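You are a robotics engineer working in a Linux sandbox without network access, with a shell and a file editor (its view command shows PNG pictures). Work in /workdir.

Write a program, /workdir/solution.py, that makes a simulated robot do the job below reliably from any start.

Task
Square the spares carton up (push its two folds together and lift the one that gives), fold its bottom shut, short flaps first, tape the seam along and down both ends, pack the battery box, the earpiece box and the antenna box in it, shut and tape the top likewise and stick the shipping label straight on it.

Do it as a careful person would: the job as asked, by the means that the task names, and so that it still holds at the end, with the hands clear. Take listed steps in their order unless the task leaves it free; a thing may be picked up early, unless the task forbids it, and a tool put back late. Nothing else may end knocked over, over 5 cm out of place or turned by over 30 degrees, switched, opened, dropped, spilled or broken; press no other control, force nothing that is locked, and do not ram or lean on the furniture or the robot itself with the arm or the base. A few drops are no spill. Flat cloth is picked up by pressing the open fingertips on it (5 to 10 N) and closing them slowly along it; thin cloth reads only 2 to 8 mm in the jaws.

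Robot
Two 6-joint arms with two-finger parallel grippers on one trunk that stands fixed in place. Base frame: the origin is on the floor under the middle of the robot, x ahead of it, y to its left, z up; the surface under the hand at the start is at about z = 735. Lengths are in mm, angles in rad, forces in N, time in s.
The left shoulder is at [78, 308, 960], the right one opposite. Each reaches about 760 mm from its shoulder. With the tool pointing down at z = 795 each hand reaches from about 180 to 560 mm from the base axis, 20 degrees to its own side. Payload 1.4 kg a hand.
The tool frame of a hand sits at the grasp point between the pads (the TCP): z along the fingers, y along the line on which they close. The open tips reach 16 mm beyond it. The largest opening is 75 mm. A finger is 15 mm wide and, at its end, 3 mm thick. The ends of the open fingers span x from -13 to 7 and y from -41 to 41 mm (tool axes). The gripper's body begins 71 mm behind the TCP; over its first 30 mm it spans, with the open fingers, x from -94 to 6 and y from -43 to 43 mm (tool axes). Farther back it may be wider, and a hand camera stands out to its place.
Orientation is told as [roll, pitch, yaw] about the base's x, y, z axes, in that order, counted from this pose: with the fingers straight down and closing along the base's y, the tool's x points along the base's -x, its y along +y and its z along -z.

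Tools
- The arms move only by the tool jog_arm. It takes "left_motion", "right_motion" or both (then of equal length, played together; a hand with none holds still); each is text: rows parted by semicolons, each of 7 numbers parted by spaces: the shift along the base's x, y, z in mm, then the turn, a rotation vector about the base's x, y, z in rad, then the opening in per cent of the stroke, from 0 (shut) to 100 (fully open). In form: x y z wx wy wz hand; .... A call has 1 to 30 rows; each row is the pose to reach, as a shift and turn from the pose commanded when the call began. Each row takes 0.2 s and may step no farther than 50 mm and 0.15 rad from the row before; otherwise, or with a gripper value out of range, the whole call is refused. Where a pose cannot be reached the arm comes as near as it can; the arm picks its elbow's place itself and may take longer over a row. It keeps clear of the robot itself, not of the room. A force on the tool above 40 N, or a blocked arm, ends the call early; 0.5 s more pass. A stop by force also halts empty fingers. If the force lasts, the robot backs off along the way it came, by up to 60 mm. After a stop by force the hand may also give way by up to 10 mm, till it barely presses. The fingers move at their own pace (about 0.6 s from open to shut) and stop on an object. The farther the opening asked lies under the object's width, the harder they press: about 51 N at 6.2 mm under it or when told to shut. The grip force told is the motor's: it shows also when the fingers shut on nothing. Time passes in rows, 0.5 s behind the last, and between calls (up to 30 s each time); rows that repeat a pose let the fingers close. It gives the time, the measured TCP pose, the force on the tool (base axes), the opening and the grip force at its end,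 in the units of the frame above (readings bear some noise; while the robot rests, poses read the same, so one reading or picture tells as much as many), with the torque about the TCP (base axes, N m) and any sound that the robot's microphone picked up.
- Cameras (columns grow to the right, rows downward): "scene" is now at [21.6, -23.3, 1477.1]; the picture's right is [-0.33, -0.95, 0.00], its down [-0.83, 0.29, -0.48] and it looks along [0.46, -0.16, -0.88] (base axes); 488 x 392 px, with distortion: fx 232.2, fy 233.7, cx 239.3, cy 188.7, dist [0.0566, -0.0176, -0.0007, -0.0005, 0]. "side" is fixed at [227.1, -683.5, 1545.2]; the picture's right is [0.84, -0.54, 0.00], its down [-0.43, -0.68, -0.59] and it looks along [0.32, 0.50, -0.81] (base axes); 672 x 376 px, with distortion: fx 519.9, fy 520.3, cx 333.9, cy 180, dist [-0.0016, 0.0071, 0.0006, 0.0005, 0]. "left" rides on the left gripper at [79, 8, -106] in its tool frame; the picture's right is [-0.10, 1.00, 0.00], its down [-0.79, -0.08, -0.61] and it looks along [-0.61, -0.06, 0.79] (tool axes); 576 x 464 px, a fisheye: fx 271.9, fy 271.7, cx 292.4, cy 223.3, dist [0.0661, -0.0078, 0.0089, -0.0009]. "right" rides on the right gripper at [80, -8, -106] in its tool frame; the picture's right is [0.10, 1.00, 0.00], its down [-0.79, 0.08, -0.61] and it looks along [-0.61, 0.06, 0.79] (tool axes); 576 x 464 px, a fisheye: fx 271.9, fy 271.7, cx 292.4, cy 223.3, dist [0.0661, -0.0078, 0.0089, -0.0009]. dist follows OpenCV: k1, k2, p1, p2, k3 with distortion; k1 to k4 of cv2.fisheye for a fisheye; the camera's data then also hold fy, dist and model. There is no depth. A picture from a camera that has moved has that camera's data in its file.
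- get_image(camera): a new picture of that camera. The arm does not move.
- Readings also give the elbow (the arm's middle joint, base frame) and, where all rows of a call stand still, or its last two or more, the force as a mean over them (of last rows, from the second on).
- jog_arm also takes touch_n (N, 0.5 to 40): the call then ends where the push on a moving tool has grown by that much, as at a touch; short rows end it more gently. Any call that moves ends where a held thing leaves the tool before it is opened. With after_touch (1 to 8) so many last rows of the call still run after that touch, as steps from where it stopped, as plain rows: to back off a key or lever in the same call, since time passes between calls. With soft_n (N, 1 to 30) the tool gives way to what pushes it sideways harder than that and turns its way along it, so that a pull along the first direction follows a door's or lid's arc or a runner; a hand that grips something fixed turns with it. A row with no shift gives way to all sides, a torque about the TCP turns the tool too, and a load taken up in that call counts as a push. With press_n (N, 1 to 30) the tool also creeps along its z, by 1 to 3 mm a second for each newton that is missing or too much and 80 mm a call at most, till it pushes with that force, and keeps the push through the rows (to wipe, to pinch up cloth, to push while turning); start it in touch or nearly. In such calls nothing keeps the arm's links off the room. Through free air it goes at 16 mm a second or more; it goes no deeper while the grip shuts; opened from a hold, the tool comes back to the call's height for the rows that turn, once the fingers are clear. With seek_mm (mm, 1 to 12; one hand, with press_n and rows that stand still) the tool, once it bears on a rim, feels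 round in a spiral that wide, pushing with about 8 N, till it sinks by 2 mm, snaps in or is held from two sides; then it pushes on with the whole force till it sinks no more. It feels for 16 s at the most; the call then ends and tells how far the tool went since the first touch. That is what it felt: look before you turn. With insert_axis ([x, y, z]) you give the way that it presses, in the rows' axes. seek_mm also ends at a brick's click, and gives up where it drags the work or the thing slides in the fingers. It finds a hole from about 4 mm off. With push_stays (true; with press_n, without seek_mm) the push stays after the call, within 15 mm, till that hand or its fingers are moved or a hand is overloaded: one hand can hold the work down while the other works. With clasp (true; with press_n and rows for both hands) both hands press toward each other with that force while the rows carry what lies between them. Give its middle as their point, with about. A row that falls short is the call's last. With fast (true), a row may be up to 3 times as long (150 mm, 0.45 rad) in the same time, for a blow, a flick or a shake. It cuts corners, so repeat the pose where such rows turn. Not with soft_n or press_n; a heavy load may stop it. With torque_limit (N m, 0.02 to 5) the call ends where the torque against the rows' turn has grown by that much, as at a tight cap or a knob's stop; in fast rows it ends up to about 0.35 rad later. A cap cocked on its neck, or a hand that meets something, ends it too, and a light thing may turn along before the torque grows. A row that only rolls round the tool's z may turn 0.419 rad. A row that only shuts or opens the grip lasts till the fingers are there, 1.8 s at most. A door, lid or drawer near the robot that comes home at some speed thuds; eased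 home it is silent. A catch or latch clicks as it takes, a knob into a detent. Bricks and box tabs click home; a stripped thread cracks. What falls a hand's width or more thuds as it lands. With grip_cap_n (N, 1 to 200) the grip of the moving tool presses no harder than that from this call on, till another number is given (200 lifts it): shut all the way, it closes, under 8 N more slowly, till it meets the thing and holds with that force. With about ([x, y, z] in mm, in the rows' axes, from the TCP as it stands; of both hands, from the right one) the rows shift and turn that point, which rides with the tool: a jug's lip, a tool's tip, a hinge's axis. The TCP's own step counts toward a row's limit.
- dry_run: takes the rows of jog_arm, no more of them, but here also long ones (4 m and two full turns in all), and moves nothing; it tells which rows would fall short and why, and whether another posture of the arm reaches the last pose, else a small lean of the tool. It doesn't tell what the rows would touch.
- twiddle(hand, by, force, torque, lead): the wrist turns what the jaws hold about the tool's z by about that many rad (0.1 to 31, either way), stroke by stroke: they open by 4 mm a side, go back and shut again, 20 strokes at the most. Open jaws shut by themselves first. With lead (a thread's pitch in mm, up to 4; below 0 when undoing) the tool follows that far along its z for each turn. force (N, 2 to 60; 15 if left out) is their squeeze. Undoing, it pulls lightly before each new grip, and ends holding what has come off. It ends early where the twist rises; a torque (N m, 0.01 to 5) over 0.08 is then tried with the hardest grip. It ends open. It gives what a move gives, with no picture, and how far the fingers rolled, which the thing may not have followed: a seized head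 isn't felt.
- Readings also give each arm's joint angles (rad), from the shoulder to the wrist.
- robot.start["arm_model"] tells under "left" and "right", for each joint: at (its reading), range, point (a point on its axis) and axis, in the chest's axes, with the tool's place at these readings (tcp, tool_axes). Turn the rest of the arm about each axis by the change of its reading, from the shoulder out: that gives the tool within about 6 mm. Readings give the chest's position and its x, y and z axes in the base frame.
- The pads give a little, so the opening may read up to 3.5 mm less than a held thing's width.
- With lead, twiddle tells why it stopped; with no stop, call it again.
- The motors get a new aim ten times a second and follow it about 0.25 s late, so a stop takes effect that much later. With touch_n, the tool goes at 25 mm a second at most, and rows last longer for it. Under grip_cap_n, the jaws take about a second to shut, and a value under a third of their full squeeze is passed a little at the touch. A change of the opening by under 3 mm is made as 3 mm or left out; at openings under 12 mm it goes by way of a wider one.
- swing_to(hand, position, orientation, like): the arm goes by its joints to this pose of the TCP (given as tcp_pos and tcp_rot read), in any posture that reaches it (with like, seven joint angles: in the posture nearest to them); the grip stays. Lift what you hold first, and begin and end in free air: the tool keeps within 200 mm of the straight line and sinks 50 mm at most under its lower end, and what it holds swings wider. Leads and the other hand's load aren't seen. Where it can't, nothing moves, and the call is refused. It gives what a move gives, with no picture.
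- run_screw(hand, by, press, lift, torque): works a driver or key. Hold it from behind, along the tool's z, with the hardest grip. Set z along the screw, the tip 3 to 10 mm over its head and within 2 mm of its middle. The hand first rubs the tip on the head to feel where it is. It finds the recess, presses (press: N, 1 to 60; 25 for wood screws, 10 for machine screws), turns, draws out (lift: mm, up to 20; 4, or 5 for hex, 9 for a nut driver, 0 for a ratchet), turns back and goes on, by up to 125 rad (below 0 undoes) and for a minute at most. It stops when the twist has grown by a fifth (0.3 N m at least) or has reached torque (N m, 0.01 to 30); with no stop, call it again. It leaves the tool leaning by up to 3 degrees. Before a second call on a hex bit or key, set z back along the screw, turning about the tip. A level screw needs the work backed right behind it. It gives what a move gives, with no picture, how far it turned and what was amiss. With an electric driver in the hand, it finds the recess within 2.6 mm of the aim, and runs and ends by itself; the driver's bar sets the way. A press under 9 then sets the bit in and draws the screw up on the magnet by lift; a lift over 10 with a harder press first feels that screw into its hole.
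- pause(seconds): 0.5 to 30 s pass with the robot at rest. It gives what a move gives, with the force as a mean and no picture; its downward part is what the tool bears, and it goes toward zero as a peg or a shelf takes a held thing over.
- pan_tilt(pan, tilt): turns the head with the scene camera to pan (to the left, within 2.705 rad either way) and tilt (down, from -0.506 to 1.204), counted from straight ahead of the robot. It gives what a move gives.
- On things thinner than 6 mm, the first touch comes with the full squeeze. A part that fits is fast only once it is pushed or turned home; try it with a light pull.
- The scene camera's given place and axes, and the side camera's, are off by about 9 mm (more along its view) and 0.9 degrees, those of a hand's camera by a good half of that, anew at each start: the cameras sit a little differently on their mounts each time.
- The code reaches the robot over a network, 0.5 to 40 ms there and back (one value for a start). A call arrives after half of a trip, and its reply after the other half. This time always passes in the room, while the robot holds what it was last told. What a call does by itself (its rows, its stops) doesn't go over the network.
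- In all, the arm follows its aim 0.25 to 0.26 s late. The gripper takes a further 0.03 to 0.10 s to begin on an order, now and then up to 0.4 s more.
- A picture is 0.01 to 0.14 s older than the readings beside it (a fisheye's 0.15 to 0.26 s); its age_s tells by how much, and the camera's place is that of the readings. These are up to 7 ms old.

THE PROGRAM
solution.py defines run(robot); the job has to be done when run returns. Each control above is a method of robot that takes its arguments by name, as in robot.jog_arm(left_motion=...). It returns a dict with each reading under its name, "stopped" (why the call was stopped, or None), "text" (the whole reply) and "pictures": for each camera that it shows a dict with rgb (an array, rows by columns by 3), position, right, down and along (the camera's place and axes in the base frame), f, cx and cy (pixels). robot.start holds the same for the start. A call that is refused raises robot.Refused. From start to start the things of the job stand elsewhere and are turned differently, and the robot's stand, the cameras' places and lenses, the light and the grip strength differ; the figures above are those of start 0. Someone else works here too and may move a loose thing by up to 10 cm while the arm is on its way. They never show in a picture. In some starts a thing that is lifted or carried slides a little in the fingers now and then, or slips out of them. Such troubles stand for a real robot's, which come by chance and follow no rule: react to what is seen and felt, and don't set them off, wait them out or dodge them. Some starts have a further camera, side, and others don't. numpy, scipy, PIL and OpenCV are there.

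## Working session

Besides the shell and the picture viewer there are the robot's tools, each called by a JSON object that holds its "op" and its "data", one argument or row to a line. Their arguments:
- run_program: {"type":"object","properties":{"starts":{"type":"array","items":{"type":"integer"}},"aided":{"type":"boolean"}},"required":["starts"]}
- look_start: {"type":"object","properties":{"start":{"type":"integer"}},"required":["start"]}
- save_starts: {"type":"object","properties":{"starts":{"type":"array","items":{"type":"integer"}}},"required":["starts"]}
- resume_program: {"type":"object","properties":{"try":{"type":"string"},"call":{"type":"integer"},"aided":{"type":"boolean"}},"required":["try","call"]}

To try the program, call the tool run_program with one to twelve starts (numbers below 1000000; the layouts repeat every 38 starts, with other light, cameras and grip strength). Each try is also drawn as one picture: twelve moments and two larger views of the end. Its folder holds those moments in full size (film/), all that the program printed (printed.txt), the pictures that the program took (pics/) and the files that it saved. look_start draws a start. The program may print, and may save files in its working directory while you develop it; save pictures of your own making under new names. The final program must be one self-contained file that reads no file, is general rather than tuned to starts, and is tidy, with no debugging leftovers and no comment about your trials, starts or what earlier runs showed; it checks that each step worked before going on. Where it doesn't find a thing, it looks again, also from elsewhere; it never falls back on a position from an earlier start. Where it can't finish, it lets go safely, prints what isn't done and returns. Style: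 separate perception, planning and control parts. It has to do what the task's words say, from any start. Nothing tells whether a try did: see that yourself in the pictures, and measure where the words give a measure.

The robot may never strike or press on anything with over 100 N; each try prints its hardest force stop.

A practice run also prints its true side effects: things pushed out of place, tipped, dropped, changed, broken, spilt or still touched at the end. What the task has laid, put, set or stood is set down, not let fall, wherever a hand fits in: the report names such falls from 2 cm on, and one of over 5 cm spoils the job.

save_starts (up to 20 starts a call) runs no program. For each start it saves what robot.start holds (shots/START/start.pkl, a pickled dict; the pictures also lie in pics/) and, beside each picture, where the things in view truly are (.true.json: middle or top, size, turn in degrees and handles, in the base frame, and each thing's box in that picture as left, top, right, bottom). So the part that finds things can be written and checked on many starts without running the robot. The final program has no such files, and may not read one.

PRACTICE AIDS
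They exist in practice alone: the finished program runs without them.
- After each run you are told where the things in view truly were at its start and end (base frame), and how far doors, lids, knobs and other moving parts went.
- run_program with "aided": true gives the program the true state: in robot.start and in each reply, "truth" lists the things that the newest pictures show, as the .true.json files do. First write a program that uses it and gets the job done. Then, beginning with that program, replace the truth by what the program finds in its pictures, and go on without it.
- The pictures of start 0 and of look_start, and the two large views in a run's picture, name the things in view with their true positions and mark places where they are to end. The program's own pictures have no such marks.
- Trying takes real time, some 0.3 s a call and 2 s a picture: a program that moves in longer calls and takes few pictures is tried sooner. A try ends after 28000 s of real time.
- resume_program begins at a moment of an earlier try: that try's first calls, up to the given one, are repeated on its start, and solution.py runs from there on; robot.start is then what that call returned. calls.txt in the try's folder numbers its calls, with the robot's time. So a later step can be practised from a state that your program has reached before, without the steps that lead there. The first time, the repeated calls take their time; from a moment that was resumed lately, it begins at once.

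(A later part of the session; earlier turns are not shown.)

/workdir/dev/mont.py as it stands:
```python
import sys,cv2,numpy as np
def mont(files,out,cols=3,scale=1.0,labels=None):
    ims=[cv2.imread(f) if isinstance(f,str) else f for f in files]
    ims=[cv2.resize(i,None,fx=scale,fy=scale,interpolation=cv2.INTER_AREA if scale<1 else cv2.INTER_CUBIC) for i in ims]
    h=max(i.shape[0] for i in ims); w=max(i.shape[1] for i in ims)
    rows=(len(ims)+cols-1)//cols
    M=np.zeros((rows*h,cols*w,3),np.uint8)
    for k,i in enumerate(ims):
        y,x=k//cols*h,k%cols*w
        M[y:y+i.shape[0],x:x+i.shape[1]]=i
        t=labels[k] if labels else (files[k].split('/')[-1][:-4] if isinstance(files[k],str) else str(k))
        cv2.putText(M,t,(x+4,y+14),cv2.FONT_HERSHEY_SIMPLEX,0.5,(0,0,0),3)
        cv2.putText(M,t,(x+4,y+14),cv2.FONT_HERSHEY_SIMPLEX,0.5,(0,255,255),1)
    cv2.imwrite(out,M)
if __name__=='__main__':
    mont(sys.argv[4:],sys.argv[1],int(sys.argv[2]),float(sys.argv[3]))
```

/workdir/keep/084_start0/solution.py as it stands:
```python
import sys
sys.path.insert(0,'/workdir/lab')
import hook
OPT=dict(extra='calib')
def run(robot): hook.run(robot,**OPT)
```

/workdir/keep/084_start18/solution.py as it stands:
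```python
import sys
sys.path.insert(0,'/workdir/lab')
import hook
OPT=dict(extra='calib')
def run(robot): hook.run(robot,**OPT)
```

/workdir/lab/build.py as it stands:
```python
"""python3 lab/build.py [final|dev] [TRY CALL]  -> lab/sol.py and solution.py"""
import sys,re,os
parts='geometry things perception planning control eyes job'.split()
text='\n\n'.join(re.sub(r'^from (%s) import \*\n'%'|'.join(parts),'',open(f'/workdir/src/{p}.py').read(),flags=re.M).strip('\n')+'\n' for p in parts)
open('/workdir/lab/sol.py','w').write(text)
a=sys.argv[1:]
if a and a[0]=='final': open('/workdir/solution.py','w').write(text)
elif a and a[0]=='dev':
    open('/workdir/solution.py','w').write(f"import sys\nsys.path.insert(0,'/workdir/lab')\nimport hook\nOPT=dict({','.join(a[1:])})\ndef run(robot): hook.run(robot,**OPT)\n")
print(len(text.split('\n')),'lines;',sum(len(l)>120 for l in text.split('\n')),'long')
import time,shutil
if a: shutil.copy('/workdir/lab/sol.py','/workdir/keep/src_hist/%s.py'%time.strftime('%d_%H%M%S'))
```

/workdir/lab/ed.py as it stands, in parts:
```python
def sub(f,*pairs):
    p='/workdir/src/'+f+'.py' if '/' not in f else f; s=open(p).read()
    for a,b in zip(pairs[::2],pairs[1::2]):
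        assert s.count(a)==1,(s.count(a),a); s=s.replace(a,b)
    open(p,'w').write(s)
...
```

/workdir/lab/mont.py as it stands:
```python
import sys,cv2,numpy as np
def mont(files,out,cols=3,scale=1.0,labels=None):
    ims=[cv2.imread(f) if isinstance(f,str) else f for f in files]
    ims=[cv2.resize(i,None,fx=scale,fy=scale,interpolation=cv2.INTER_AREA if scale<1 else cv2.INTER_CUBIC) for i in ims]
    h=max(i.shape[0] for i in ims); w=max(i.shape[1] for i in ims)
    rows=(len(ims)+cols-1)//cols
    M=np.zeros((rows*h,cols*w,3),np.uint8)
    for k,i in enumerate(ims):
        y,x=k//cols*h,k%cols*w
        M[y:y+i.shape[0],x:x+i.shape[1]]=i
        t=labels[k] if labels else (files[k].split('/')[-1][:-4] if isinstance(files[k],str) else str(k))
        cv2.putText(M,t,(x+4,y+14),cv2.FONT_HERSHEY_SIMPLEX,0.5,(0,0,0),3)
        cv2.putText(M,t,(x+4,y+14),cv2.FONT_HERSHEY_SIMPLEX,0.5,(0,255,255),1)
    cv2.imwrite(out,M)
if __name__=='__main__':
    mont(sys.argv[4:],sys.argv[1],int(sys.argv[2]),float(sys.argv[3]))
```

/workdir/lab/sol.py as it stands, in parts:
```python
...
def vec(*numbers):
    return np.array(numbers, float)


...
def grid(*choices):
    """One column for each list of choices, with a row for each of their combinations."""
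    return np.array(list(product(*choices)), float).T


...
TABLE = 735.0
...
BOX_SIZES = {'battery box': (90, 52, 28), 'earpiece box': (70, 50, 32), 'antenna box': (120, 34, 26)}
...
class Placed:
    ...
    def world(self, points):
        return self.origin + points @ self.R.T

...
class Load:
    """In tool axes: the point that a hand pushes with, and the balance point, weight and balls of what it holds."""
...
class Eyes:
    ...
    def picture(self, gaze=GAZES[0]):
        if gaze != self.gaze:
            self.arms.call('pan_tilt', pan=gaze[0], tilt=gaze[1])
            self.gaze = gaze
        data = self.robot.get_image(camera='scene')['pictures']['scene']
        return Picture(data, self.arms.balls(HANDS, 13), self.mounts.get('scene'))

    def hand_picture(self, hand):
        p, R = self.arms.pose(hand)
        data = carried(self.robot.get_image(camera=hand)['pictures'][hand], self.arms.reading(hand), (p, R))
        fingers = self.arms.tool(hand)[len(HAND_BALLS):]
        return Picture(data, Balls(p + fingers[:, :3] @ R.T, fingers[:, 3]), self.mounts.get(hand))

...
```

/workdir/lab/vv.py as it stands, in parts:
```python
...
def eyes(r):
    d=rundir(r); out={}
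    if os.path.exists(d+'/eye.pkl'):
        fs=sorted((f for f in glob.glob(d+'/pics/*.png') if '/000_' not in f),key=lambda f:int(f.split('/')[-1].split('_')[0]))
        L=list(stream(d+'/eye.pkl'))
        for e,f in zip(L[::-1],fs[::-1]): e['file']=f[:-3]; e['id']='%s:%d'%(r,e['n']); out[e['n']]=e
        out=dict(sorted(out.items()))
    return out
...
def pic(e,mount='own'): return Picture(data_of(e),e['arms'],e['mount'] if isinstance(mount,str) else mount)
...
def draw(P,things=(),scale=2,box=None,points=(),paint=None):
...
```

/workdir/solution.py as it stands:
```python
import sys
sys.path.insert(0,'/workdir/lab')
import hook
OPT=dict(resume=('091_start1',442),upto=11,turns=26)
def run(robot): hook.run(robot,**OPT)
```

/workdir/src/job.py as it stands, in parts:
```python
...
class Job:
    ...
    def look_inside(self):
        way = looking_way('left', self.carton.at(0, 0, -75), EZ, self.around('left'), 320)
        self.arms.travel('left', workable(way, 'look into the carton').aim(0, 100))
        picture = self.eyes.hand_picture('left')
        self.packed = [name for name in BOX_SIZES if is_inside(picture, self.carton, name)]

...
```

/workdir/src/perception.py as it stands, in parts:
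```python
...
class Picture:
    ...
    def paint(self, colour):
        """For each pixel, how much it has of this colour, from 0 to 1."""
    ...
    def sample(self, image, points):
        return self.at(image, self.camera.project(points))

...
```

```bash
cd /workdir; sed -n 345,366p src/job.py; cat src/perception.py
```

```text
    def fold_long_flap(self, side):
        arms, outward = self.arms, self.carton.crease(side)[1][:, 0]
        way = workable(long_folding_way(self.carton, side, self.around('left', 'carton')), 'fold a long flap')
        down = np.interp(LONG_FOLD, (0, 25, 60, 90), (10, 11, 8, 6)) + 8 * ramp(LONG_FOLD, 45, 60) * (side == 'front')
        inward = np.interp(LONG_FOLD, (0, 10, 20, 45), (0, 3, 3, 0))
        arms.travel('left', way.aim(0, 0))
        self.unfolded.add(side)
        aims = [way.aim(i, 0, -down[i] * EZ - inward[i] * outward) for i in range(len(down))]
        for first, last in ((1, 1), (2, 4), (5, 5), (6, 9)):
            arms.go(step=10, turn=0.07, left=aims[first:last + 1])
            if last < 9 and arms.point('left')[2] > way.tip(last)[2] + 18:
                self.springy.update(SHORT_FLAPS)
                raise Failed(f'the {side} flap does not give')
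        self.unfolded.remove(side)
        arms.pause(4)
        arms.go(left=[Aim(push=ZERO), Aim(way.p[-1] + 45 * EZ + 5 * outward),
                      Aim(way.p[-1] + 95 * EZ + 15 * outward, way.R[-3])])
        self.things['carton'] = replace(self.carton, **{side: 52})

    # Taping -----------------------------------------------------------------------------------------------------------

    def tape(self):
from things import *

# ======================================================================================================================
# Perception
# ======================================================================================================================


def first_hits(start, rays, faces):
    """For each ray, the number of the first face that it meets (-1 for none) and how far away that is."""
    normals = unit(np.cross(faces[:, 1] - faces[:, 0], faces[:, 3] - faces[:, 0]))
    slope = rays @ normals.T
    ranges = ((faces[:, 0] - start) * normals).sum(-1) / np.where(np.abs(slope) < 1e-9, 1e-9, slope)
    inward = np.cross(normals[:, None], np.roll(faces, -1, 1) - faces)
    margins = np.einsum('rk,fek->rfe', rays, inward) * ranges[..., None] + ((start - faces) * inward).sum(-1)
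    ranges = np.where((margins >= 0).all(-1) & (ranges > 0), ranges, np.inf)
    return np.where(np.isfinite(ranges.min(1)), ranges.argmin(1), -1), ranges.min(1)


def marked(faces, marks):
    """The points on faces' edges that marks stand for: each a face, a corner and a share of the way to the next."""
    face, corner, share = marks
    return faces[face, corner] * (1 - share) + faces[face, (corner + 1) % 4] * share


class Camera:
    """Maps between the pixels of one picture and the base frame."""

    def __init__(self, data, mount=None):
        u, _, vt = np.linalg.svd(np.column_stack([data['right'], data['down'], data['along']]))
        shift, turn = mount or (ZERO, np.eye(3))
        self.position, self.R = vec(*data['position']) + u @ vt @ shift, u @ vt @ turn
        self.focus, self.centre = vec(data['f'], data.get('fy', data['f'])), vec(data['cx'], data['cy'])
        self.k = vec(*data.get('dist', [0] * 5))
        self.fisheye = data.get('model') == 'fisheye'

    def project(self, points):
        seen, k = (points - self.position) @ self.R, self.k
        if self.fisheye:
            r = norm(seen[..., :2]) + 1e-9
            angle = np.minimum(np.arctan2(r, seen[..., 2]), 1.7)
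            plane = seen[..., :2] * (angle * np.polyval([*k[3::-1], 1], angle ** 2) / r)[..., None]
        else:
            x, y = np.moveaxis(seen[..., :2] / np.maximum(seen[..., 2:], 1e-3), -1, 0)
            r2 = np.minimum(x * x + y * y, 3.5)
            gain = np.polyval([k[4], k[1], k[0], 1], r2)
            plane = np.stack([x * gain + 2 * k[2] * x * y + k[3] * (r2 + 2 * x * x),
                              y * gain + 2 * k[3] * x * y + k[2] * (r2 + 2 * y * y)], -1)
        return plane * self.focus + self.centre

    def onto(self, points, z):
        """Where the rays through these points meet the level plane at z."""
        rays = points - self.position
        return self.position + rays * ((z - self.position[2]) / np.minimum(rays[..., 2], -1e-3))[..., None]


class Picture:
    """A picture with its camera, the arms that hide parts of it, and its colours as they differ from the table's."""

    def __init__(self, data, arms, mount=None):
        self.data, self.camera, self.arms = data, Camera(data, mount), arms
        self.rgb = np.asarray(data['rgb'], np.float32)
        logs = np.log(cv2.GaussianBlur(self.rgb, (0, 0), 0.6) + 4)
        shades = np.dstack([logs[..., 0] - logs[..., 1], logs[..., 1] - logs[..., 2], logs[..., 1]])
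        self.red, self.yellow, self.light = np.moveaxis(shades - self.table_shade(shades), -1, 0)
        self.brown = 3.25 * self.red + 4.05 * self.yellow

    def table_shade(self, shades):
        """The table is the warmer one of the bright colours in the middle of the work."""
        points = grid(range(330, 660, 8), range(-640, 170, 8), [TABLE]).T
        seen = self.sample(shades, points[self.shows(points)])
        if len(seen) < 50:
            seen = shades.reshape(-1, 3)
        bright = seen[seen[:, 2] >= np.percentile(seen[:, 2], 92) - 0.15]
        return np.median(bright[bright[:, 1] >= np.percentile(bright[:, 1], 35)], 0).astype(np.float32)

    def paint(self, colour):
        """For each pixel, how much it has of this colour, from 0 to 1."""
        red, yellow, light, brown = self.red, self.yellow, self.light, self.brown
        return {
            'brown': lambda: ramp(brown - 0.8 * np.clip(light, -0.3, 0.2), 0.45, 0.95) * ramp(red, 0, 0.05),
            'tape': lambda: ramp(brown, 1.9, 2.6) * ramp(red, 0.15, 0.22),
            'white': lambda: ramp(-brown, 0.3, 0.7) * ramp(light, -0.5, -0.25),
            'dark': lambda: ramp(-light, 0.6, 1.0),
            'table': lambda: ramp(light, -0.5, -0.25),
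            'platform': lambda: ramp(-yellow, 0.1, 0.25) * ramp(-light, 0.3, 0.6),
            'gun': lambda: ramp(red, 0.19, 0.27),
            'battery box': lambda: ramp(-yellow, 0.35, 0.55) * ramp(-red, 0.2, 0.35) * ramp(light, -1.6, -1.2),
            'earpiece box': lambda: ramp(-red, 0.17, 0.3) * ramp(yellow, -0.2, -0.05),
            'antenna box': lambda: ramp(yellow, 0.25, 0.45) * ramp(yellow - 2.5 * red, 0.05, 0.2) * ramp(red, -0.1, -0.03),
            'not table': lambda: np.max([ramp(np.hypot(red, yellow), 0.1, 0.22), ramp(-light, 0.5, 0.9),
                                         ramp(-yellow, 0.05, 0.12)], 0),
        }[colour]().astype(np.float32)

    def at(self, image, pixels):
        flat = pixels.reshape(-1, 2).astype(np.float32)
        rows = np.resize(flat, (len(flat) // 1000 + 1, 1000, 2))
        values = cv2.remap(image, rows, None, cv2.INTER_LINEAR, borderMode=cv2.BORDER_REPLICATE)
        return values.reshape(-1, *image.shape[2:])[:len(flat)].reshape(pixels.shape[:-1] + image.shape[2:])

    def sample(self, image, points):
        return self.at(image, self.camera.project(points))

    def spans(self, points, lengths):
        """The pixels that lengths cover at these points."""
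        seen = (points - self.camera.position) @ self.camera.R
        return lengths * self.camera.focus[0] / np.maximum(norm(seen) if self.camera.fisheye else seen[..., 2], lengths)

    def spread(self, paint, thing, width):
        """The paint, smeared over a width at a thing's place."""
        return cv2.dilate(paint, np.ones((1 + int(self.spans(thing.origin, width)),) * 2))

    def shows(self, points):
        """Which points lie in the picture with no arm before them."""
        pixels = self.camera.project(points)
        framed = ((pixels > 2) & (pixels < vec(*self.rgb.shape[1::-1]) - 3)).all(-1)
        rays, to_balls = points - self.camera.position, self.arms.middles - self.camera.position
        ranges = norm(rays)[..., None]
        along = np.clip((rays / ranges) @ to_balls.T, 0, ranges)
        squares = (to_balls ** 2).sum(-1) - 2 * along * ((rays / ranges) @ to_balls.T) + along ** 2
        return framed & (squares > self.arms.radii ** 2).all(-1)

    def locate(self, thing, evidence, reach, yaws, table=None, cell=4.0):
        """The place within reach, and on the table, where the thing covers the most evidence; also that a cell."""
        z = thing.faces()[..., 2].mean()
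        shadows = [self.camera.onto(replace(thing, yaw=yaw).faces(), z)[..., :2] for yaw in yaws]
        low, high = np.min(shadows, (0, 1, 2)) - cell, np.max(shadows, (0, 1, 2)) + cell
        steps, size = int(reach / cell), np.ceil((high - low) / cell).astype(int)
        xs, ys = (low[i] + cell * np.arange(-steps, size[i] + steps) for i in (0, 1))
        cells = np.stack(np.broadcast_arrays(xs[None], ys[:, None], z), -1)
        plan = (self.sample(evidence, cells) * self.shows(cells)).astype(np.float32)
        shifts = cell * np.dstack(np.meshgrid(*[np.arange(-steps, steps + 1)] * 2, [0]))
        allowed = True if table is None else table.inside(thing.origin + shifts) > 0
        best = -np.inf, thing, 0.0
        for yaw, shadow in zip(yaws, shadows):
            mask = np.zeros(size[::-1], np.uint8)
            for face in shadow:
                cv2.fillConvexPoly(mask, np.round((face - low) / cell * 8).astype(np.int32), 1, shift=3)
            scores = np.where(allowed, cv2.matchTemplate(plan, mask.astype(np.float32), cv2.TM_CCORR), -1e9)
            row, column = np.unravel_index(scores.argmax(), scores.shape)
            if scores.max() > best[0]:
                x, y = vec(thing.x, thing.y) + shifts[row, column, :2]
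                best = scores.max(), replace(thing, x=x, y=y, yaw=yaw), scores.max() / mask.sum()
        return best[1:]

    def edges(self, faces, spacing):
        """Marks on the faces' edges, where these can be seen.

        Also the direction across each edge in the picture, outward on the outline, and which ones are on the outline.
        """
        sides = np.roll(faces, -1, 1) - faces
        counts = np.maximum(norm(sides) / spacing, 1).astype(int)
        marks = np.array([(f, c, (i + 0.5) / n) for (f, c), n in np.ndenumerate(counts) for i in range(n)])
        face, corner, share = marks[:, 0].astype(int), marks[:, 1].astype(int), marks[:, 2:]
        points, start = faces[face, corner] + share * sides[face, corner], self.camera.position
        rays, ranges = unit(points - start), norm(points - start)
        aside = unit(np.cross(rays, sides[face, corner]) + 1e-9) * 2.5 / self.camera.focus[0]
        one, other = (first_hits(start, unit(rays + sign * aside), faces)[0] for sign in (1, -1))
        normals = unit(np.cross(sides[:, 0], sides[:, 1]))
        outside = (one < 0) != (other < 0)
        folded = (one >= 0) & (other >= 0) & (np.abs((normals[one] * normals[other]).sum(-1)) < 0.9)
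        keep = (outside | folded) & (first_hits(start, rays, faces)[1] > ranges - 8) & self.shows(points)
        pixels = self.camera.project(points)
        across = self.camera.project(points + aside * (ranges * np.where(one < 0, 1, -1))[:, None]) - pixels
        along = unit(self.camera.project(points + 0.01 * sides[face, corner]) - pixels + 1e-9)
        across = unit(across - along * (across * along).sum(-1, keepdims=True) + 1e-9)
        return (face[keep], corner[keep], share[keep]), across[keep], outside[keep]

    def snap(self, pixels, across, outside, paint, reach):
        """How far across from each pixel the best edge lies, and how clear it is, from 0 to 1."""
        offsets = np.arange(-reach - 2, reach + 2.1, 0.5)
        along = across[:, ::-1] * vec(1, -1)
        probes = pixels[:, None] + offsets[:, None] * across[:, None]
        colours = np.mean([self.at(self.rgb, probes + k * along[:, None]) for k in (-1, 0, 1)], 0)
        steps = norm(colours[:, 2:] - colours[:, :-2])[:, 2:-2] / (colours.mean((1, 2))[:, None] + 30)
        painted = self.at(paint, probes)
        falls = np.where(outside[:, None], ramp(painted[:, 1:-7] - painted[:, 7:-1], 0.1, 0.5), 0.6)
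        peaks = (steps[:, 1:-1] >= steps[:, :-2]) & (steps[:, 1:-1] >= steps[:, 2:])
        clear = ramp(steps[:, 1:-1], 0.03, 0.12) * falls * peaks
        offsets = offsets[4:-4]
        best = (clear * np.sqrt(steps[:, 1:-1]) * np.exp(-(offsets / reach) ** 2)).argmax(1)
        rows = np.arange(len(best))
        before, peak, after = (steps[rows, best + k] for k in (0, 1, 2))
        return offsets[best] + 0.25 * np.clip((after - before) / (2 * peak - before - after + 1e-9), -1, 1), clear[rows, best]

    def silhouette(self, faces):
        """The pixels that faces cover where no arm hides them."""
        mask, balls = np.zeros(self.light.shape, np.uint8), self.arms
        for face in self.camera.project(faces):
            cv2.fillConvexPoly(mask, np.round(face * 8).astype(np.int32), 1, shift=3)
        for pixel, radius in zip(self.camera.project(balls.middles), self.spans(balls.middles, balls.radii)):
            cv2.circle(mask, np.clip(pixel, -9999, 9999).astype(int).tolist(), int(radius), 0, -1)
        return mask

    def likeness(self, thing, paint):
        """How well the picture bears a thing out, by the paint within its outline and by its edges."""
        faces = thing.faces()
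        marks, across, outside = self.edges(faces, 7.0)
        if not len(across):
            return 0.0
        clear = self.snap(self.camera.project(marked(faces, marks)), across, outside, paint, 1.0)[1]
        return ((paint - 0.5) * self.silhouette(faces)).sum() + 3 * (clear - 0.25).sum()

    def refine(self, thing, paint, spreads, reaches=(4, 3, 2, 1.5), spacing=7.0, expected=None):
        """Fits the named fields of a thing to the edges in the picture; each may stray by about its spread.

        Gives the thing, and how many points of its outline show and which share of these lies on an edge.
        """
        names, spread = list(spreads), vec(*spreads.values())
        values, first = (vec(*(getattr(one, name) for name in names)) for one in (thing, expected or thing))

        def varied(v):
            return replace(thing, **dict(zip(names, v.tolist())))

        def pixels_of(v):
            return self.camera.project(marked(varied(v).faces(), marks))

        for reach in reaches:
            marks, across, outside = self.edges(varied(values).faces(), spacing)
            if outside.sum() < 4:
                return thing, 0, 0.0
            pixels = pixels_of(values)
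            offsets, clear = self.snap(pixels, across, outside, paint, reach)
            slopes = np.column_stack([((pixels_of(values + step) - pixels) * across).sum(-1) / step.sum()
                                      for step in np.diag(0.02 * spread)])
            change = np.zeros(len(names))
            for _ in range(5):
                weights = clear / (1 + ((offsets - slopes @ change) / (0.3 * reach)) ** 2)
                change = np.linalg.solve((slopes.T * weights) @ slopes + np.diag(spread ** -2),
                                         (slopes.T * weights) @ offsets + (first - values) / spread ** 2)
            values = values + change
        on_edge = (np.abs(offsets - slopes @ change) < 1) & (clear > 0.3)
        return varied(values), outside.sum(), on_edge[outside].mean()


@dataclass(frozen=True)
class Seeming:
    """Faces as they seem to lie to a camera that sits off its told pose, which is at the origin."""
    shape: np.ndarray
    origin: np.ndarray
    x: float = 0.0
    y: float = 0.0
    z: float = 0.0
    roll: float = 0.0
    pitch: float = 0.0
    yaw: float = 0.0

    @property
    def turn(self):
        return rz(self.yaw) @ ry(self.pitch) @ rx(self.roll)

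    def faces(self):
        return self.origin + (self.shape - self.origin + vec(self.x, self.y, self.z)) @ self.turn.T


def find_mount(picture):
    """How the head camera really sits, as a shift and a turn in its own axes; None if the platform doesn't show."""
    camera, paint = picture.camera, picture.paint('platform')
    told = Seeming(sheet(vec(153, -396, 910), 792 * EY, -221 * EX)[None], camera.position)
    deck, _ = picture.locate(told, paint - 0.5, 48, (-2, -1, 0, 1, 2))
    spreads = dict(x=9, y=9, z=11, roll=0.9, pitch=0.9, yaw=0.9)
    deck, shown, fitting = picture.refine(deck, paint, spreads, (6, 5, 4, 3, 2, 1.5), 5.0, told)
    if shown < 100 or fitting < 0.55:
        return None
    return -camera.R.T @ vec(deck.x, deck.y, deck.z), camera.R.T @ deck.turn.T @ camera.R


def carried(data, read, true):
    """A hand camera's data, for the hand's true pose in place of the one that was read."""
    turn = true[1] @ read[1].T
    axes = {axis: turn @ data[axis] for axis in ('right', 'down', 'along')}
    return {**data, **axes, 'position': true[0] + turn @ (data['position'] - read[0])}


def trace_flat(picture, flat):
    """Points of the flat carton's outline, the pixels where they show and the way across it there; or None.

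    The camera may be turned far from its told pose.
    """
    camera, brown, best = picture.camera, picture.paint('brown'), ZERO
    (block,), told = flat.blocks(), Seeming(flat.faces(), camera.position)
    for step, width in ((2.5, 12), (0.8, 5)):
        angles = best + grid(*[np.arange(-6, 7) * step] * 3).T
        turns = np.swapaxes(rz(angles[:, 2]) @ ry(angles[:, 1]) @ rx(angles[:, 0]), 1, 2)
        inner, outer = (camera.position + (outline(block.grown(by).faces()[5:], 24) - camera.position) @ turns
                        for by in (-width, width))
        falls = (picture.sample(brown, inner) - picture.sample(brown, outer)) * picture.shows(outer)
        best = angles[falls.sum(1).argmax()]
    spreads = dict(x=15, y=15, z=15, roll=4, pitch=4, yaw=4)
    seen, shown, fitting = picture.refine(replace(told, roll=best[0], pitch=best[1], yaw=best[2]), brown, spreads,
                                          (14, 10, 8, 6, 4, 3, 2), 6.0)
    if shown < 100 or fitting < 0.45:
        return None
    marks, across, outside = picture.edges(seen.faces(), 6.0)
    pixels = camera.project(marked(seen.faces(), marks))
    offsets, clear = picture.snap(pixels, across, outside, brown, 3)
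    kept = outside & (clear > 0.5)
    return marked(told.shape, marks)[kept], (pixels + offsets[:, None] * across)[kept], across[kept]


def find_fingertip(pictures, expected):
    """The pixel of a finger's apex: the finger is dark in all pictures, and what lies behind it is not."""
    offsets = np.dstack(np.meshgrid(*[np.arange(-32, 32, 0.25)] * 2))
    patches = [picture.at(picture.rgb.max(-1), expected + offsets) for picture in pictures]
    patch = np.percentile(patches, 70, 0)
    dark = (patch < np.percentile(patch, (3, 70)).mean()).astype(np.uint8)
    parts = cv2.connectedComponents(cv2.morphologyEx(dark, cv2.MORPH_OPEN, np.ones((9, 9))))[1]
    finger = offsets[parts == 1 + np.bincount(parts[-1], minlength=2)[1:].argmax()]
    top = finger[finger[:, 1] < finger[:, 1].min(initial=32) + 4]
    return expected + top.mean(0) if len(top) and np.ptp(top[:, 0]) < 12 else None


def fit_arm(hand, views, flat):
    """An arm's flaw and its camera's mount, from views (picture, tool pose as read) of the flat carton; or None."""
    traces = [(picture.data, read, trace) for picture, read in views if (trace := trace_flat(picture, flat))]
    first, (p, R) = views[0]
    apexes = p + vec((5, -39.5, 15.5), (5, 39.5, 15.5)) @ R.T
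    tips = [find_fingertip([picture for picture, _ in views], pixel) for pixel in first.camera.project(apexes)]
    spreads = np.r_[np.radians((2, 2, 3, 5, 4, 5)), [8] * 3, 3.2, 3.2, 5.5, np.radians([0.35] * 3)]

    def named(values):
        angles, shift, place, turn = np.split(values * spreads, (6, 9, 12))
        return Flaw(angles, shift), (place, from_rotvec(turn))

    def misses(values):
        flaw, mount = named(values)
        parts = []
        for data, read, (points, pixels, across) in traces:
            p, R = tool_pose(hand, solve(hand, *read)[0] + flaw.angles)
            camera = Camera(carried(data, read, (p + flaw.shift, R)), mount)
            parts.append(((camera.project(points) - pixels) * across).sum(-1))
        return np.concatenate(parts)

    def all_misses(values):
        pixels = Camera(first.data, named(values)[1]).project(apexes)
        return np.concatenate([misses(values) / 9, values] + [a - b for a, b in zip(pixels, tips) if b is not None])

    if len(traces) < 5:
        return None
    best = least_squares(all_misses, np.zeros(len(spreads))).x
    return named(best) if misses(best).std() < 3 else None


def find_table(picture):
    """The table by its front and left edges, where the picture gets darker."""
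    def edge(lines, outward):
        shown = picture.shows(lines)
        level = np.where(shown, picture.sample(picture.paint('table'), lines), np.nan)
        falls = np.nansum(level[:-4] - level[4:], 1) / (5 + shown[4:].sum(1))
        return lines[2 + falls.argmax(), 0] @ np.abs(outward)

    front = edge(grid(range(420, 190, -3), range(-450, 120, 6), [TABLE]).T.reshape(77, -1, 3), -EX)
    left = edge(grid(front + np.arange(10, 150, 4), range(90, 540, 3), [TABLE]).T.reshape(-1, 150, 3).swapaxes(0, 1), EY)
    table, shown, fitting = picture.refine(Table(front, left, 0), picture.paint('table'), dict(x=10, y=10, yaw=3), (6, 4, 2))
    return table if shown > 50 and fitting > 0.25 else None


def find_leaflet(picture, table):
    """The leaflet by its foot: white above it, and none of that before or beside it."""
    white = picture.paint('white')
    along, across = grid(np.linspace(-205, 205, 30), (10, 20))
    ends, up = grid((-1, 1), np.linspace(10, 70, 15))
    inner = np.r_[np.c_[0.45 * across, along, 0.89 * across], np.c_[0.45 * up, 200 * ends, 0.89 * up]]
    outer = np.r_[np.c_[-across, along, 0 * across], np.c_[0.45 * up, 222 * ends, 0.89 * up]]
    x, y, yaw = grid(table.x + np.arange(330, 600, 10), table.y + np.arange(-680, -300, 12), range(-16, 17, 4))
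    inner, outer = (np.c_[x, y, 0 * x + TABLE][:, None] + p @ np.swapaxes(rz(yaw), 1, 2) for p in (inner, outer))
    score = ((picture.sample(white, inner) - picture.sample(white, outer)) * picture.shows(outer)).mean(1)
    best = score.argmax()
    leaflet = Leaflet(x[best], y[best], yaw[best])
    return picture.refine(leaflet, white, dict(x=10, y=10, yaw=4), (4, 2))[0] if score[best] > 0.15 else None


def find_box(picture, guess, reach, table):
    hue = picture.paint(guess.name)
    other = cv2.morphologyEx(picture.paint('not table'), cv2.MORPH_CLOSE, np.ones((3, 3)), iterations=2)
    evidence = hue + other * picture.spread(hue, guess, 70) - 0.55
    box, cover = picture.locate(guess, evidence, reach, range(0, 180, 10), table)
    fits = [picture.refine(replace(box, yaw=box.yaw + turn), other, dict(x=10, y=10, yaw=10), spacing=4.0)
            for turn in (0, -7, 7)]
    box, shown, fitting = max(fits, key=lambda fit: picture.likeness(fit[0], other))
    return box if cover > 0.12 and shown > 25 and fitting > 0.4 else None


def find_feeder(picture, guess, reach, table):
    """The feeder by the white label in its dark frame."""
    white, dark = picture.paint('white'), picture.paint('dark')
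    evidence = 2 * dark * picture.spread(white, guess, 90) + white * picture.spread(dark, guess, 90) - 0.7
    feeder, cover = picture.locate(guess, evidence, reach, range(-45, 46, 10), replace(table, y=table.y - 40))
    label, _ = picture.locate(Label(feeder.x, feeder.y, 0), white - 0.3, 40, range(-48, 49, 6), cell=3.0)
    label, shown, fitting = picture.refine(label, white, dict(x=10, y=10, yaw=10), spacing=4.0)
    return feeder.put(label) if cover > 0.1 and shown > 40 and fitting > 0.5 else None


def find_gun(picture, guess, reach, yaws, table):
    paint = picture.paint('gun')
    gun, cover = picture.locate(guess, paint - 0.5, reach, yaws, table)
    gun, shown, fitting = picture.refine(gun, paint, dict(x=10, y=10, yaw=8), spacing=5.0)
    return gun if cover > 0.12 and shown > 30 and fitting > 0.4 else None


def find_flat(picture, guess, reach, yaws, table):
    """The flat carton. The slots between its upper flaps are dark, and lie nearer to the fold at -a."""
    brown = picture.paint('brown')
    flat, cover = picture.locate(guess, brown - 0.5, reach, yaws, table, 6.0)
    flat, shown, fitting = picture.refine(flat, brown, dict(x=10, y=10, yaw=5), (5, 3, 2, 1.5))
    if cover < 0.15 or shown < 60 or fitting < 0.5:
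        return None
    x, y = flat.at(Tube.WALL)[:2]
    along, across = grid(range(40, 61, 2), np.r_[-128:-56:4, 60:132:4])

    def slots(tube):
        points = tube.world(np.c_[along, across, 0 * along + 13]).reshape(11, -1, 3)
        light = picture.sample(picture.light, points)
        return ((np.median(light, 0) - light.min(0)) * picture.shows(points).all(0)).sum()

    return max(flat, replace(flat, x=x, y=y, yaw=wrapped(flat.yaw + 180)), key=slots)


def find_carton(picture, guess, reach, turn, table, doubts):
    """The lying or standing carton. doubts: field -> the values that it may have."""
    brown = picture.paint('brown')
    spreads = dict(x=10, y=10, yaw=5)
    if isinstance(guess, Tube):
        spreads['angle'] = 5
    else:
        spreads.update({side: 1.5 if getattr(guess, side) in (0, 90) else 6 for side in SIDES}, skew=guess.play)
    spreads.update(dict.fromkeys(doubts, 6))
    carton = guess
    for _ in range(2):
        carton, cover = picture.locate(carton, brown - 0.5, reach, carton.yaw + np.linspace(-turn, turn, 9), table)
        for name, values in doubts.items():
            carton = max((replace(carton, **{name: v}) for v in values), key=lambda c: picture.likeness(c, brown))
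        reach, turn = 16, min(turn, 6)
    carton, shown, fitting = picture.refine(carton, brown, spreads)
    return carton if cover > 0.1 and shown > 50 and fitting > 0.55 else None


def find_again(picture, carton):
    """The carton where it was, more exactly, though a hand may hide much of it."""
    carton, shown, fitting = picture.refine(carton, picture.paint('brown'), dict(x=6, y=6, yaw=3), (6, 4, 2, 1.5))
    return carton if shown > 30 and fitting > 0.45 else None


def has_moved(picture, thing, table):
    """Whether a thing lies well away from its place. Of a box, the colour tells enough."""
    if isinstance(thing, Box):
        block, = thing.blocks()
        paint = picture.paint(thing.name) > 0.6
        near, far = ((paint * picture.silhouette(block.grown(by).faces())).sum() for by in (18, 120))
        return near <= 0.9 * far
    paint = picture.paint('gun' if isinstance(thing, Gun) else 'brown') - 0.5
    seen, cover = picture.locate(thing, paint, 120, thing.yaw + vec(0, -6, 6, -14, 14, -25, 25), table)
    return not seen.near(thing, 24, 10) and cover > picture.locate(thing, paint, 12, [thing.yaw])[1] + 0.01


def find_label(picture, carton):
    """The label on the carton's top."""
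    white = picture.paint('white')
    label, cover = picture.locate(Label(*carton.at(0, 20)[:2], carton.yaw, carton.rim + 5), white - 0.3, 66,
                                  carton.yaw + np.arange(-30, 31, 6), cell=3.0)
    label, shown, fitting = picture.refine(label, white, dict(x=10, y=10, yaw=10), spacing=4.0)
    return label if cover > 0.1 and shown > 40 and fitting > 0.5 else None


def taped_share(picture, carton, start, end):
    """How much of a line on the carton bears tape, which is a deeper brown than the card beside it."""
    points = np.linspace(start, end, 40)[:, None] + vec(-12, 0, 12, -50, -40, 40, 50)[:, None] * EY
    brown = picture.sample(picture.brown, carton.world(points))
    return (np.median(brown[:, :3], 1) - np.median(brown[:, 3:], 1) > 0.5).mean()


def find_roll(picture, carton):
    """How far the carton is rolled over. Its outline stays the same, but its top is taped, then plain, then hollow."""
    if taped_share(picture, carton, (-100, 0, 4), (100, 0, 4)) > 0.7:
        return 0
    light = picture.sample(picture.light, carton.world(grid(range(-105, 106, 7), range(-70, 71, 7), [0]).T))
    return 180 if np.ptp(np.percentile(light, (5, 95))) > 0.3 else 90


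def is_inside(picture, carton, name):
    """Whether the carton's floor shows enough of a box's colour."""
    points = carton.world(grid(range(-110, 111, 4), range(-80, 81, 4), [TABLE + 35 - carton.rim]).T)
    return 16 * picture.sample(picture.paint(name), points).sum() > 0.15 * np.prod(BOX_SIZES[name][:2])


def find_likeliest(picture, guesses, reach, turn, table):
    """The carton in that one of several states which the picture bears out best."""
    found = [find_carton(picture, guess, reach, turn, table, doubts) for guess, doubts in guesses]
    brown = picture.paint('brown')
    return max(filter(None, found), key=lambda carton: picture.likeness(carton, brown), default=None)


def find_roller(picture, roller, axes):
    """The roller of the gun, which is held with these axes, by the edges of the tape that runs down to it and round it."""
    across = axes[:, 2]
    below = unit(np.cross(roller - picture.camera.position, across))
    side, height = grid((-1, 1), range(0, 60, 3))[:, :, None]
    rim = np.r_[(vec(-11.5, -6.5, 0) + 24 * side * EZ + height * vec(-0.49, 0.87, 0)) @ axes.T,
                13.5 * below + np.arange(-21, 22, 2)[:, None] * across]
    outward = np.r_[side * across, [below] * 22]
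    places = roller + grid(range(-45, 46), range(-14, 15, 2)).T @ [across, below]
    deep, inner, outer = (places[:, None] + rim + by * outward for by in (-8, -2.5, 2.5))
    colour = picture.sample(picture.rgb, inner)
    step, blur = (np.sqrt(ramp(norm(picture.sample(picture.rgb, points) - colour) / (colour.mean(-1) + 30), 0, 1))
                  for points in (outer, deep))
    scores = ((step - blur * np.abs(outward @ across)) * (0.3 + 0.7 * picture.sample(picture.paint('tape'), deep))).mean(1)
    return places[scores.argmax()] if scores.max() > 0.2 else None
```

```bash
cd /workdir; cat lab/vv.py lab/ed.py lab/tru.py; sed -n 1,60p src/things.py
```

```text
"""viewing runs"""
import sys,glob,json,pickle,os,io
sys.path.insert(0,'/workdir/lab')
import sol as S
from sol import *
from tru import *
from mont import mont
np.set_printoptions(precision=1,suppress=True,linewidth=200)
def rundir(r):
    a,*b=str(r).split('/'); return glob.glob('/workdir/runs/%03d_start%s'%(int(a),b[0] if b else '*'))[0]
def stream(f):
    f=open(f,'rb')
    while True:
        try: yield pickle.load(f)
        except EOFError: return
def eyes(r):
    d=rundir(r); out={}
    if os.path.exists(d+'/eye.pkl'):
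        fs=sorted((f for f in glob.glob(d+'/pics/*.png') if '/000_' not in f),key=lambda f:int(f.split('/')[-1].split('_')[0]))
        L=list(stream(d+'/eye.pkl'))
        for e,f in zip(L[::-1],fs[::-1]): e['file']=f[:-3]; e['id']='%s:%d'%(r,e['n']); out[e['n']]=e
        out=dict(sorted(out.items()))
    return out
def data_of(e):
    f=e['file']; j=dict(e.get('data') or json.load(open(f+'json'))); FLAWS.update(e.get('flaws',{})); j['rgb']=cv2.imread(f+'png')[...,::-1].copy(); return j
def pic(e,mount='own'): return Picture(data_of(e),e['arms'],e['mount'] if isinstance(mount,str) else mount)
def tr(e,name): return true_thing(S,e['truth'],name)
def draw(P,things=(),scale=2,box=None,points=(),paint=None):
    im=P.rgb.astype(np.uint8)[...,::-1] if paint is None else np.dstack([(255*np.clip(paint,0,1)).astype(np.uint8)]*3)
    im=cv2.resize(im,None,fx=scale,fy=scale,interpolation=cv2.INTER_CUBIC)
    dot=lambda p,c,r=4:cv2.circle(im,tuple((((p+.5)*scale-.5)*4).round().astype(int).tolist()),r,c,-1,cv2.LINE_AA,2)
    for t in things:
        if t is None or isinstance(t,str): continue
        F=t.faces(); (f,c,s),ac,ol=P.edges(F,7.); px=P.camera.project(F[f,c]*(1-s)+F[f,(c+1)%4]*s)
        for p,o in zip(px,ol): dot(p,(0,255,0) if o else (255,255,0))
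    for p in points: dot(P.camera.project(np.array(p)),(255,0,255),6)
    if box is not None:
        if len(box)==2:
            c=P.camera.project(np.array(box[0])); r=box[1]; box=(c[0]-r,c[1]-r,c[0]+r,c[1]+r)
        x0,y0,x1,y1=[int(max(v,0)*scale) for v in box]; im=im[y0:y1,x0:x1]
    return im
def shot(i,cam='scene'):
    st=pickle.load(open(f'/workdir/shots/{i}/start.pkl','rb')); return st['pictures'][cam],st
if __name__=='__main__':
    E=eyes(sys.argv[1]); ns=[int(x) for x in sys.argv[4:]]
    mont([draw(pic(E[n]),[t for k,t in E[n]['things'].items()],float(sys.argv[3])) for n in ns],'/tmp/v.png',int(sys.argv[2]),1,['%d %s'%(n,E[n]['who']) for n in ns])
def arms_of(st):
    A=Arms.__new__(Arms); A.state=st; A.loads=dict.fromkeys(HANDS,Load()); return A.balls(HANDS,13)
def shot_truth(i,cam='scene'): return {t['name']:t for t in json.load(open(glob.glob(f'/workdir/shots/{i}/pics/*{cam}.true.json')[0]))['things']}
def sub(f,*pairs):
    p='/workdir/src/'+f+'.py' if '/' not in f else f; s=open(p).read()
    for a,b in zip(pairs[::2],pairs[1::2]):
        assert s.count(a)==1,(s.count(a),a); s=s.replace(a,b)
    open(p,'w').write(s)
def cut(f,a,b,new):
    p='/workdir/src/'+f+'.py' if '/' not in f else f; s=open(p).read()
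    assert s.count(a)==1,(s.count(a),a); i=s.index(a); j=s.index(b,i+1) if b else len(s); open(p,'w').write(s[:i]+new+s[j:])
"""truth -> my things"""
import numpy as np
def true_carton(S,T):
    c=T.get('spares carton')
    if not c: return None
    if c['tilt']<25:
        ang=next((T[k]['now'] for k in('spares carton left wall','spares carton right wall') if k in T),-1)
        return S.Tube(*c['centre'][:2],c['yaw'],ang)
    if c['tilt']<80: return 'tilt %d w %s'%(c['tilt'],[T[k]['now'] for k in('spares carton left wall','spares carton right wall') if k in T][:1])
    p=np.array(c['centre']); yaw=S.wrapped(c['yaw']+45,180)-45; b=S.rz(yaw)[:,1]
    bw=T.get('spares carton back wall')
    if bw: mid=(p+bw['centre'])/2
    else:
        o=[np.array(t.get('pivot',t.get('centre'))) for k,t in T.items() if k.startswith('spares carton ') and 'flap' in k and 'front' not in k]
        if not o: return 'wall %s %s'%(c['centre'],c['yaw'])
        mid=p+b*86.5*np.sign((np.mean(o,0)-p)@b)
    K=S.Carton(mid[0],mid[1],yaw,S.RIM_BOTTOM_UP if p[2]>830 else S.RIM_UPRIGHT,0,-99,-99,-99,-99); f={}
    for k,t in T.items():
        if k.startswith('spares carton ') and 'flap' in k and 'pivot' in t and t['pivot'][2]>p[2]+20:
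            l=K.local(np.array(t['pivot'])); f[max(S.SIDES,key=lambda s:S.SIDES[s]@(l/[123,88,1]))]=t['now']
    sk=next((T[k]['now'] for k in('spares carton left wall','spares carton right wall') if k in T),90)
    return S.replace(K,skew=sk-90,**f)
def true_thing(S,T,name):
    if name=='carton': return true_carton(S,T)
    k={'gun':'red tape gun','feeder':'shipping label','label':'shipping label'}.get(name,name); t=T.get(k)
    if not t or 'centre' not in t: return None
    x,y,z=t['centre']; yaw=t.get('yaw',0)
    if name=='gun': return S.Gun(x,y,yaw)
    if name=='feeder': return S.Feeder(x,y,S.wrapped(yaw+90))
    if name=='label': return S.Label(x,y,S.wrapped(yaw+90),z)
    if name=='leaflet': return S.Leaflet(x-96,y,yaw+90)
    if name in S.BOX_SIZES: return S.Box(x,y,yaw,name,z-S.BOX_SIZES[name][2]/2)
def show(t):
    if t is None or isinstance(t,str): return str(t)
    n=type(t).__name__; s='%.0f %.0f %.1f'%(t.x,t.y,t.yaw)
    if n=='Tube': s+=' <%.1f'%t.angle
    if n=='Carton': s+=' %s sk%.1f LRFB %s'%('B' if t.rim>900 else 'U',t.skew,' '.join('?' if v==-99 else '%.0f'%v for v in(t.left,t.right,t.front,t.back)))
    return s
def gun_pose(S,T,K):
    """true roller place in carton axes and (lean, tau, psi)"""
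    from scipy.optimize import least_squares
    t=T.get('red tape gun')
    if not t or 'handles' not in t: return None
    c=K.local(np.array(t['centre'])); h=(np.array(t['handles'][0])-t['centre'])@K.R
    Gof=lambda x:S.rz(x[2])@S.rx(x[1])@np.column_stack([(S.sin(x[0]),0,-S.cos(x[0])),(S.cos(x[0]),0,S.sin(x[0])),(0,-1,0)])
    def res(x):
        G=Gof(x); return np.r_[(G@[-93,-17,0]-h)/.4,(np.degrees(np.arccos(G[2,2]))-t['tilt'])/.3,S.wrapped(S.heading(G[:,0])+K.yaw-t['yaw'])/.3]
    x=min((least_squares(res,(35,k,0)) for k in(-3,3)),key=lambda r:r.cost).x
    return c+Gof(x)@S.Gun.ROLLER,x
from geometry import *

# ======================================================================================================================
# The things of the job
# ======================================================================================================================

TABLE = 735.0
HALF_LONG, HALF_WIDE, FLAP = 123.5, 88.5, 85.0          # the carton's outside
RIM_BOTTOM_UP, RIM_UPRIGHT = 920.0, 836.0               # height of the upper flaps' creases
SIDES = {'left': -EX, 'right': EX, 'front': -EY, 'back': EY}
SHORT_FLAPS, LONG_FLAPS = ('right', 'left'), ('back', 'front')
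BOX_SIZES = {'battery box': (90, 52, 28), 'earpiece box': (70, 50, 32), 'antenna box': (120, 34, 26)}
LABEL_LONG, LABEL_WIDE, FEEDER_TOP = 114.0, 76.0, 810.0


def sheet(corner, one_way, other_way):
    return np.array([corner, corner + one_way, corner + one_way + other_way, corner + other_way])


@dataclass(frozen=True)
class Placed:
    """A thing's place on the table. Its own axes are a (along it), b (across it) and z."""
    x: float
    y: float
    yaw: float

    @property
    def xy(self):
        return vec(self.x, self.y)

    @property
    def R(self):
        return rz(self.yaw)

    @property
    def a(self):
        return self.R[:, 0]

    @property
    def b(self):
        return self.R[:, 1]

    @property
    def origin(self):
        return vec(self.x, self.y, TABLE)

    def at(self, along, across=0.0, up=0.0):
        return self.world(vec(along, across, up))

    def world(self, points):
        return self.origin + points @ self.R.T

    def local(self, points):
        return (points - self.origin) @ self.R

    def put(self, spot):
        return replace(self, x=spot.x, y=spot.y, yaw=spot.yaw)

    def shifted(self, shift):
        return replace(self, x=self.x + shift[0], y=self.y + shift[1])
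```

```bash
cd /workdir; export OMP_NUM_THREADS=1 PYTHONPATH=$PYTHONPATH:lab:tmp; cat > tmp/a.py <<'E'
from vv import *
E=eyes('93/1'); ims=[]
for n,e in E.items():
    if 'look_inside' in e['who']:
        P=pic(e); K=e['things']['carton']; ims.append(draw(P,[],1.0)); 
        ims.append(np.dstack([(255*P.paint(k)).astype(np.uint8) for k in BOX_SIZES]))
        c=np.array(e['truth']['battery box']['centre'])+[0,0,14]
        pts=c+grid(range(-30,31,6),range(-30,31,6),[0]).T
        v=np.c_[P.sample(P.red,pts),P.sample(P.yellow,pts),P.sample(P.light,pts)]
        print(n,np.round(v[v[:,1].argsort()[:40:8]],2).tolist())
mont(ims,'/tmp/v.png',2,1)
E
python3 tmp/a.py
```

```text
478 [[-0.5199999809265137, -0.7099999785423279, -1.5299999713897705], [-0.4300000071525574, -0.6399999856948853, -1.4199999570846558], [-0.3799999952316284, -0.6200000047683716, -1.440000057220459], [-0.23000000417232513, -0.4099999964237213, -1.159999966621399], [-0.1899999976158142, -0.3499999940395355, -0.8399999737739563]]
498 [[-0.47999998927116394, -0.6899999976158142, -1.4500000476837158], [-0.3499999940395355, -0.6299999952316284, -1.75], [-0.2199999988079071, -0.5400000214576721, -1.9500000476837158], [-0.10000000149011612, -0.4000000059604645, -2.640000104904175], [-0.15000000596046448, -0.3100000023841858, -0.8799999952316284]]
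514 [[-0.47999998927116394, -0.6800000071525574, -1.3899999856948853], [-0.36000001430511475, -0.6000000238418579, -1.7300000190734863], [-0.25, -0.5299999713897705, -2.130000114440918], [-0.15000000596046448, -0.3499999940395355, -0.8700000047683716], [-0.14000000059604645, -0.28999999165534973, -0.8500000238418579]]
```

View /tmp/v.png

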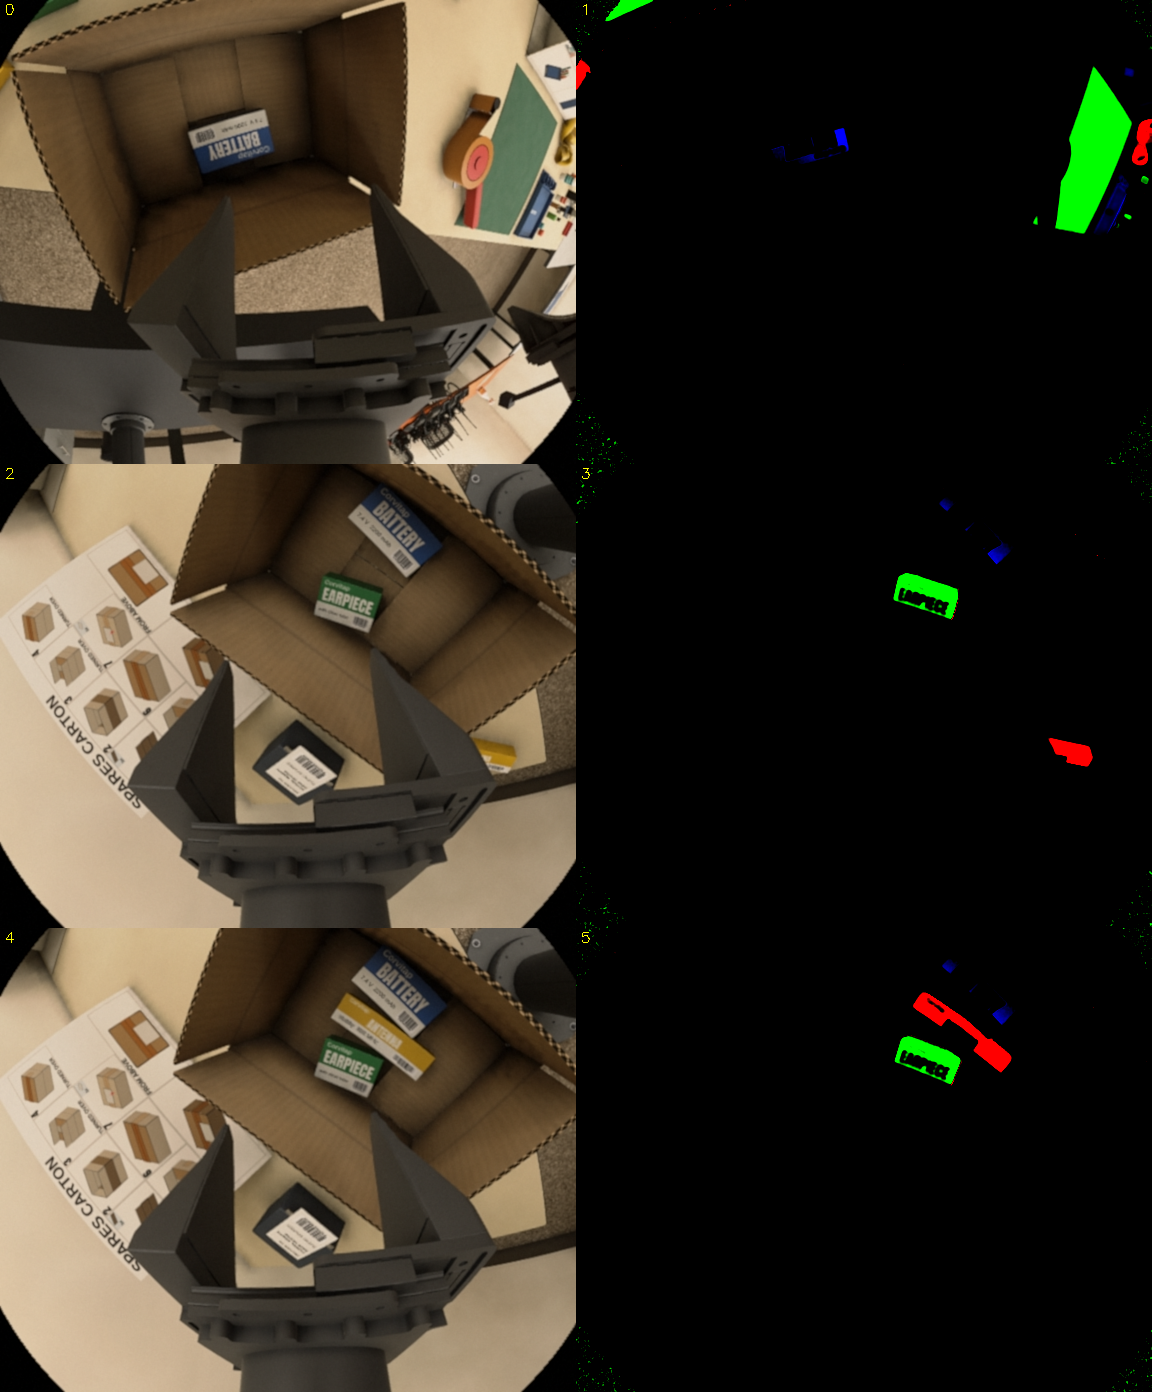

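```bash
cd /workdir; export OMP_NUM_THREADS=1 PYTHONPATH=$PYTHONPATH:lab:tmp; cat > tmp/e.py <<'E'
from ed import *
sub('perception','''    def paint(self, colour):
        """For each pixel, how much it has of this colour, from 0 to 1."""
        red, yellow, light, brown = self.red, self.yellow, self.light, self.brown''','''    def paint(self, colour, shade=0.0):
        """For each pixel, how much it has of this colour, from 0 to 1."""
        red, yellow, light, brown = self.red, self.yellow, self.light + shade, self.brown''',
"picture.sample(picture.paint(name), points).sum() > 0.15","picture.sample(picture.paint(name, 1.0), points).sum() > 0.15")
sub('job',"        self.eyes.hand_picture('left')\n        arms.loads['left'] = Load(balls=vec((0, 0, 50","        self.eyes.hand_picture('left')\n        arms.loads['left'] = Load(balls=vec((0, 0, 50")
E
python3 tmp/e.py; python3 lab/build.py; cat > tmp/a.py <<'E'
from vv import *
E=eyes('93/1')
for n,e in E.items():
    if 'look_inside' in e['who']:
        P=pic(e); K=e['things']['carton']
        points = K.world(grid(range(-110, 111, 4), range(-80, 81, 4), [TABLE + 35 - K.rim]).T)
        print([round(float(16 * P.sample(P.paint(k,1.), points).sum()/np.prod(BOX_SIZES[k][:2])),2) for k in BOX_SIZES])
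E
python3 tmp/a.py; python3 lab/build.py dev; cat solution.py
```

```text
2605 lines; 22 long
[0.23, 0.0, 0.0]
[0.2, 0.51, 0.0]
[0.2, 0.49, 0.53]
2605 lines; 22 long
import sys
sys.path.insert(0,'/workdir/lab')
import hook
OPT=dict()
def run(robot): hook.run(robot,**OPT)
```

```bash
cd /workdir; sed -i 's/picture.paint(name, 1.0), points).sum() > 0.15/picture.paint(name, 1.0), points).sum() > 0.06/' src/perception.py; python3 lab/build.py dev
```

```text
2605 lines; 22 long
```

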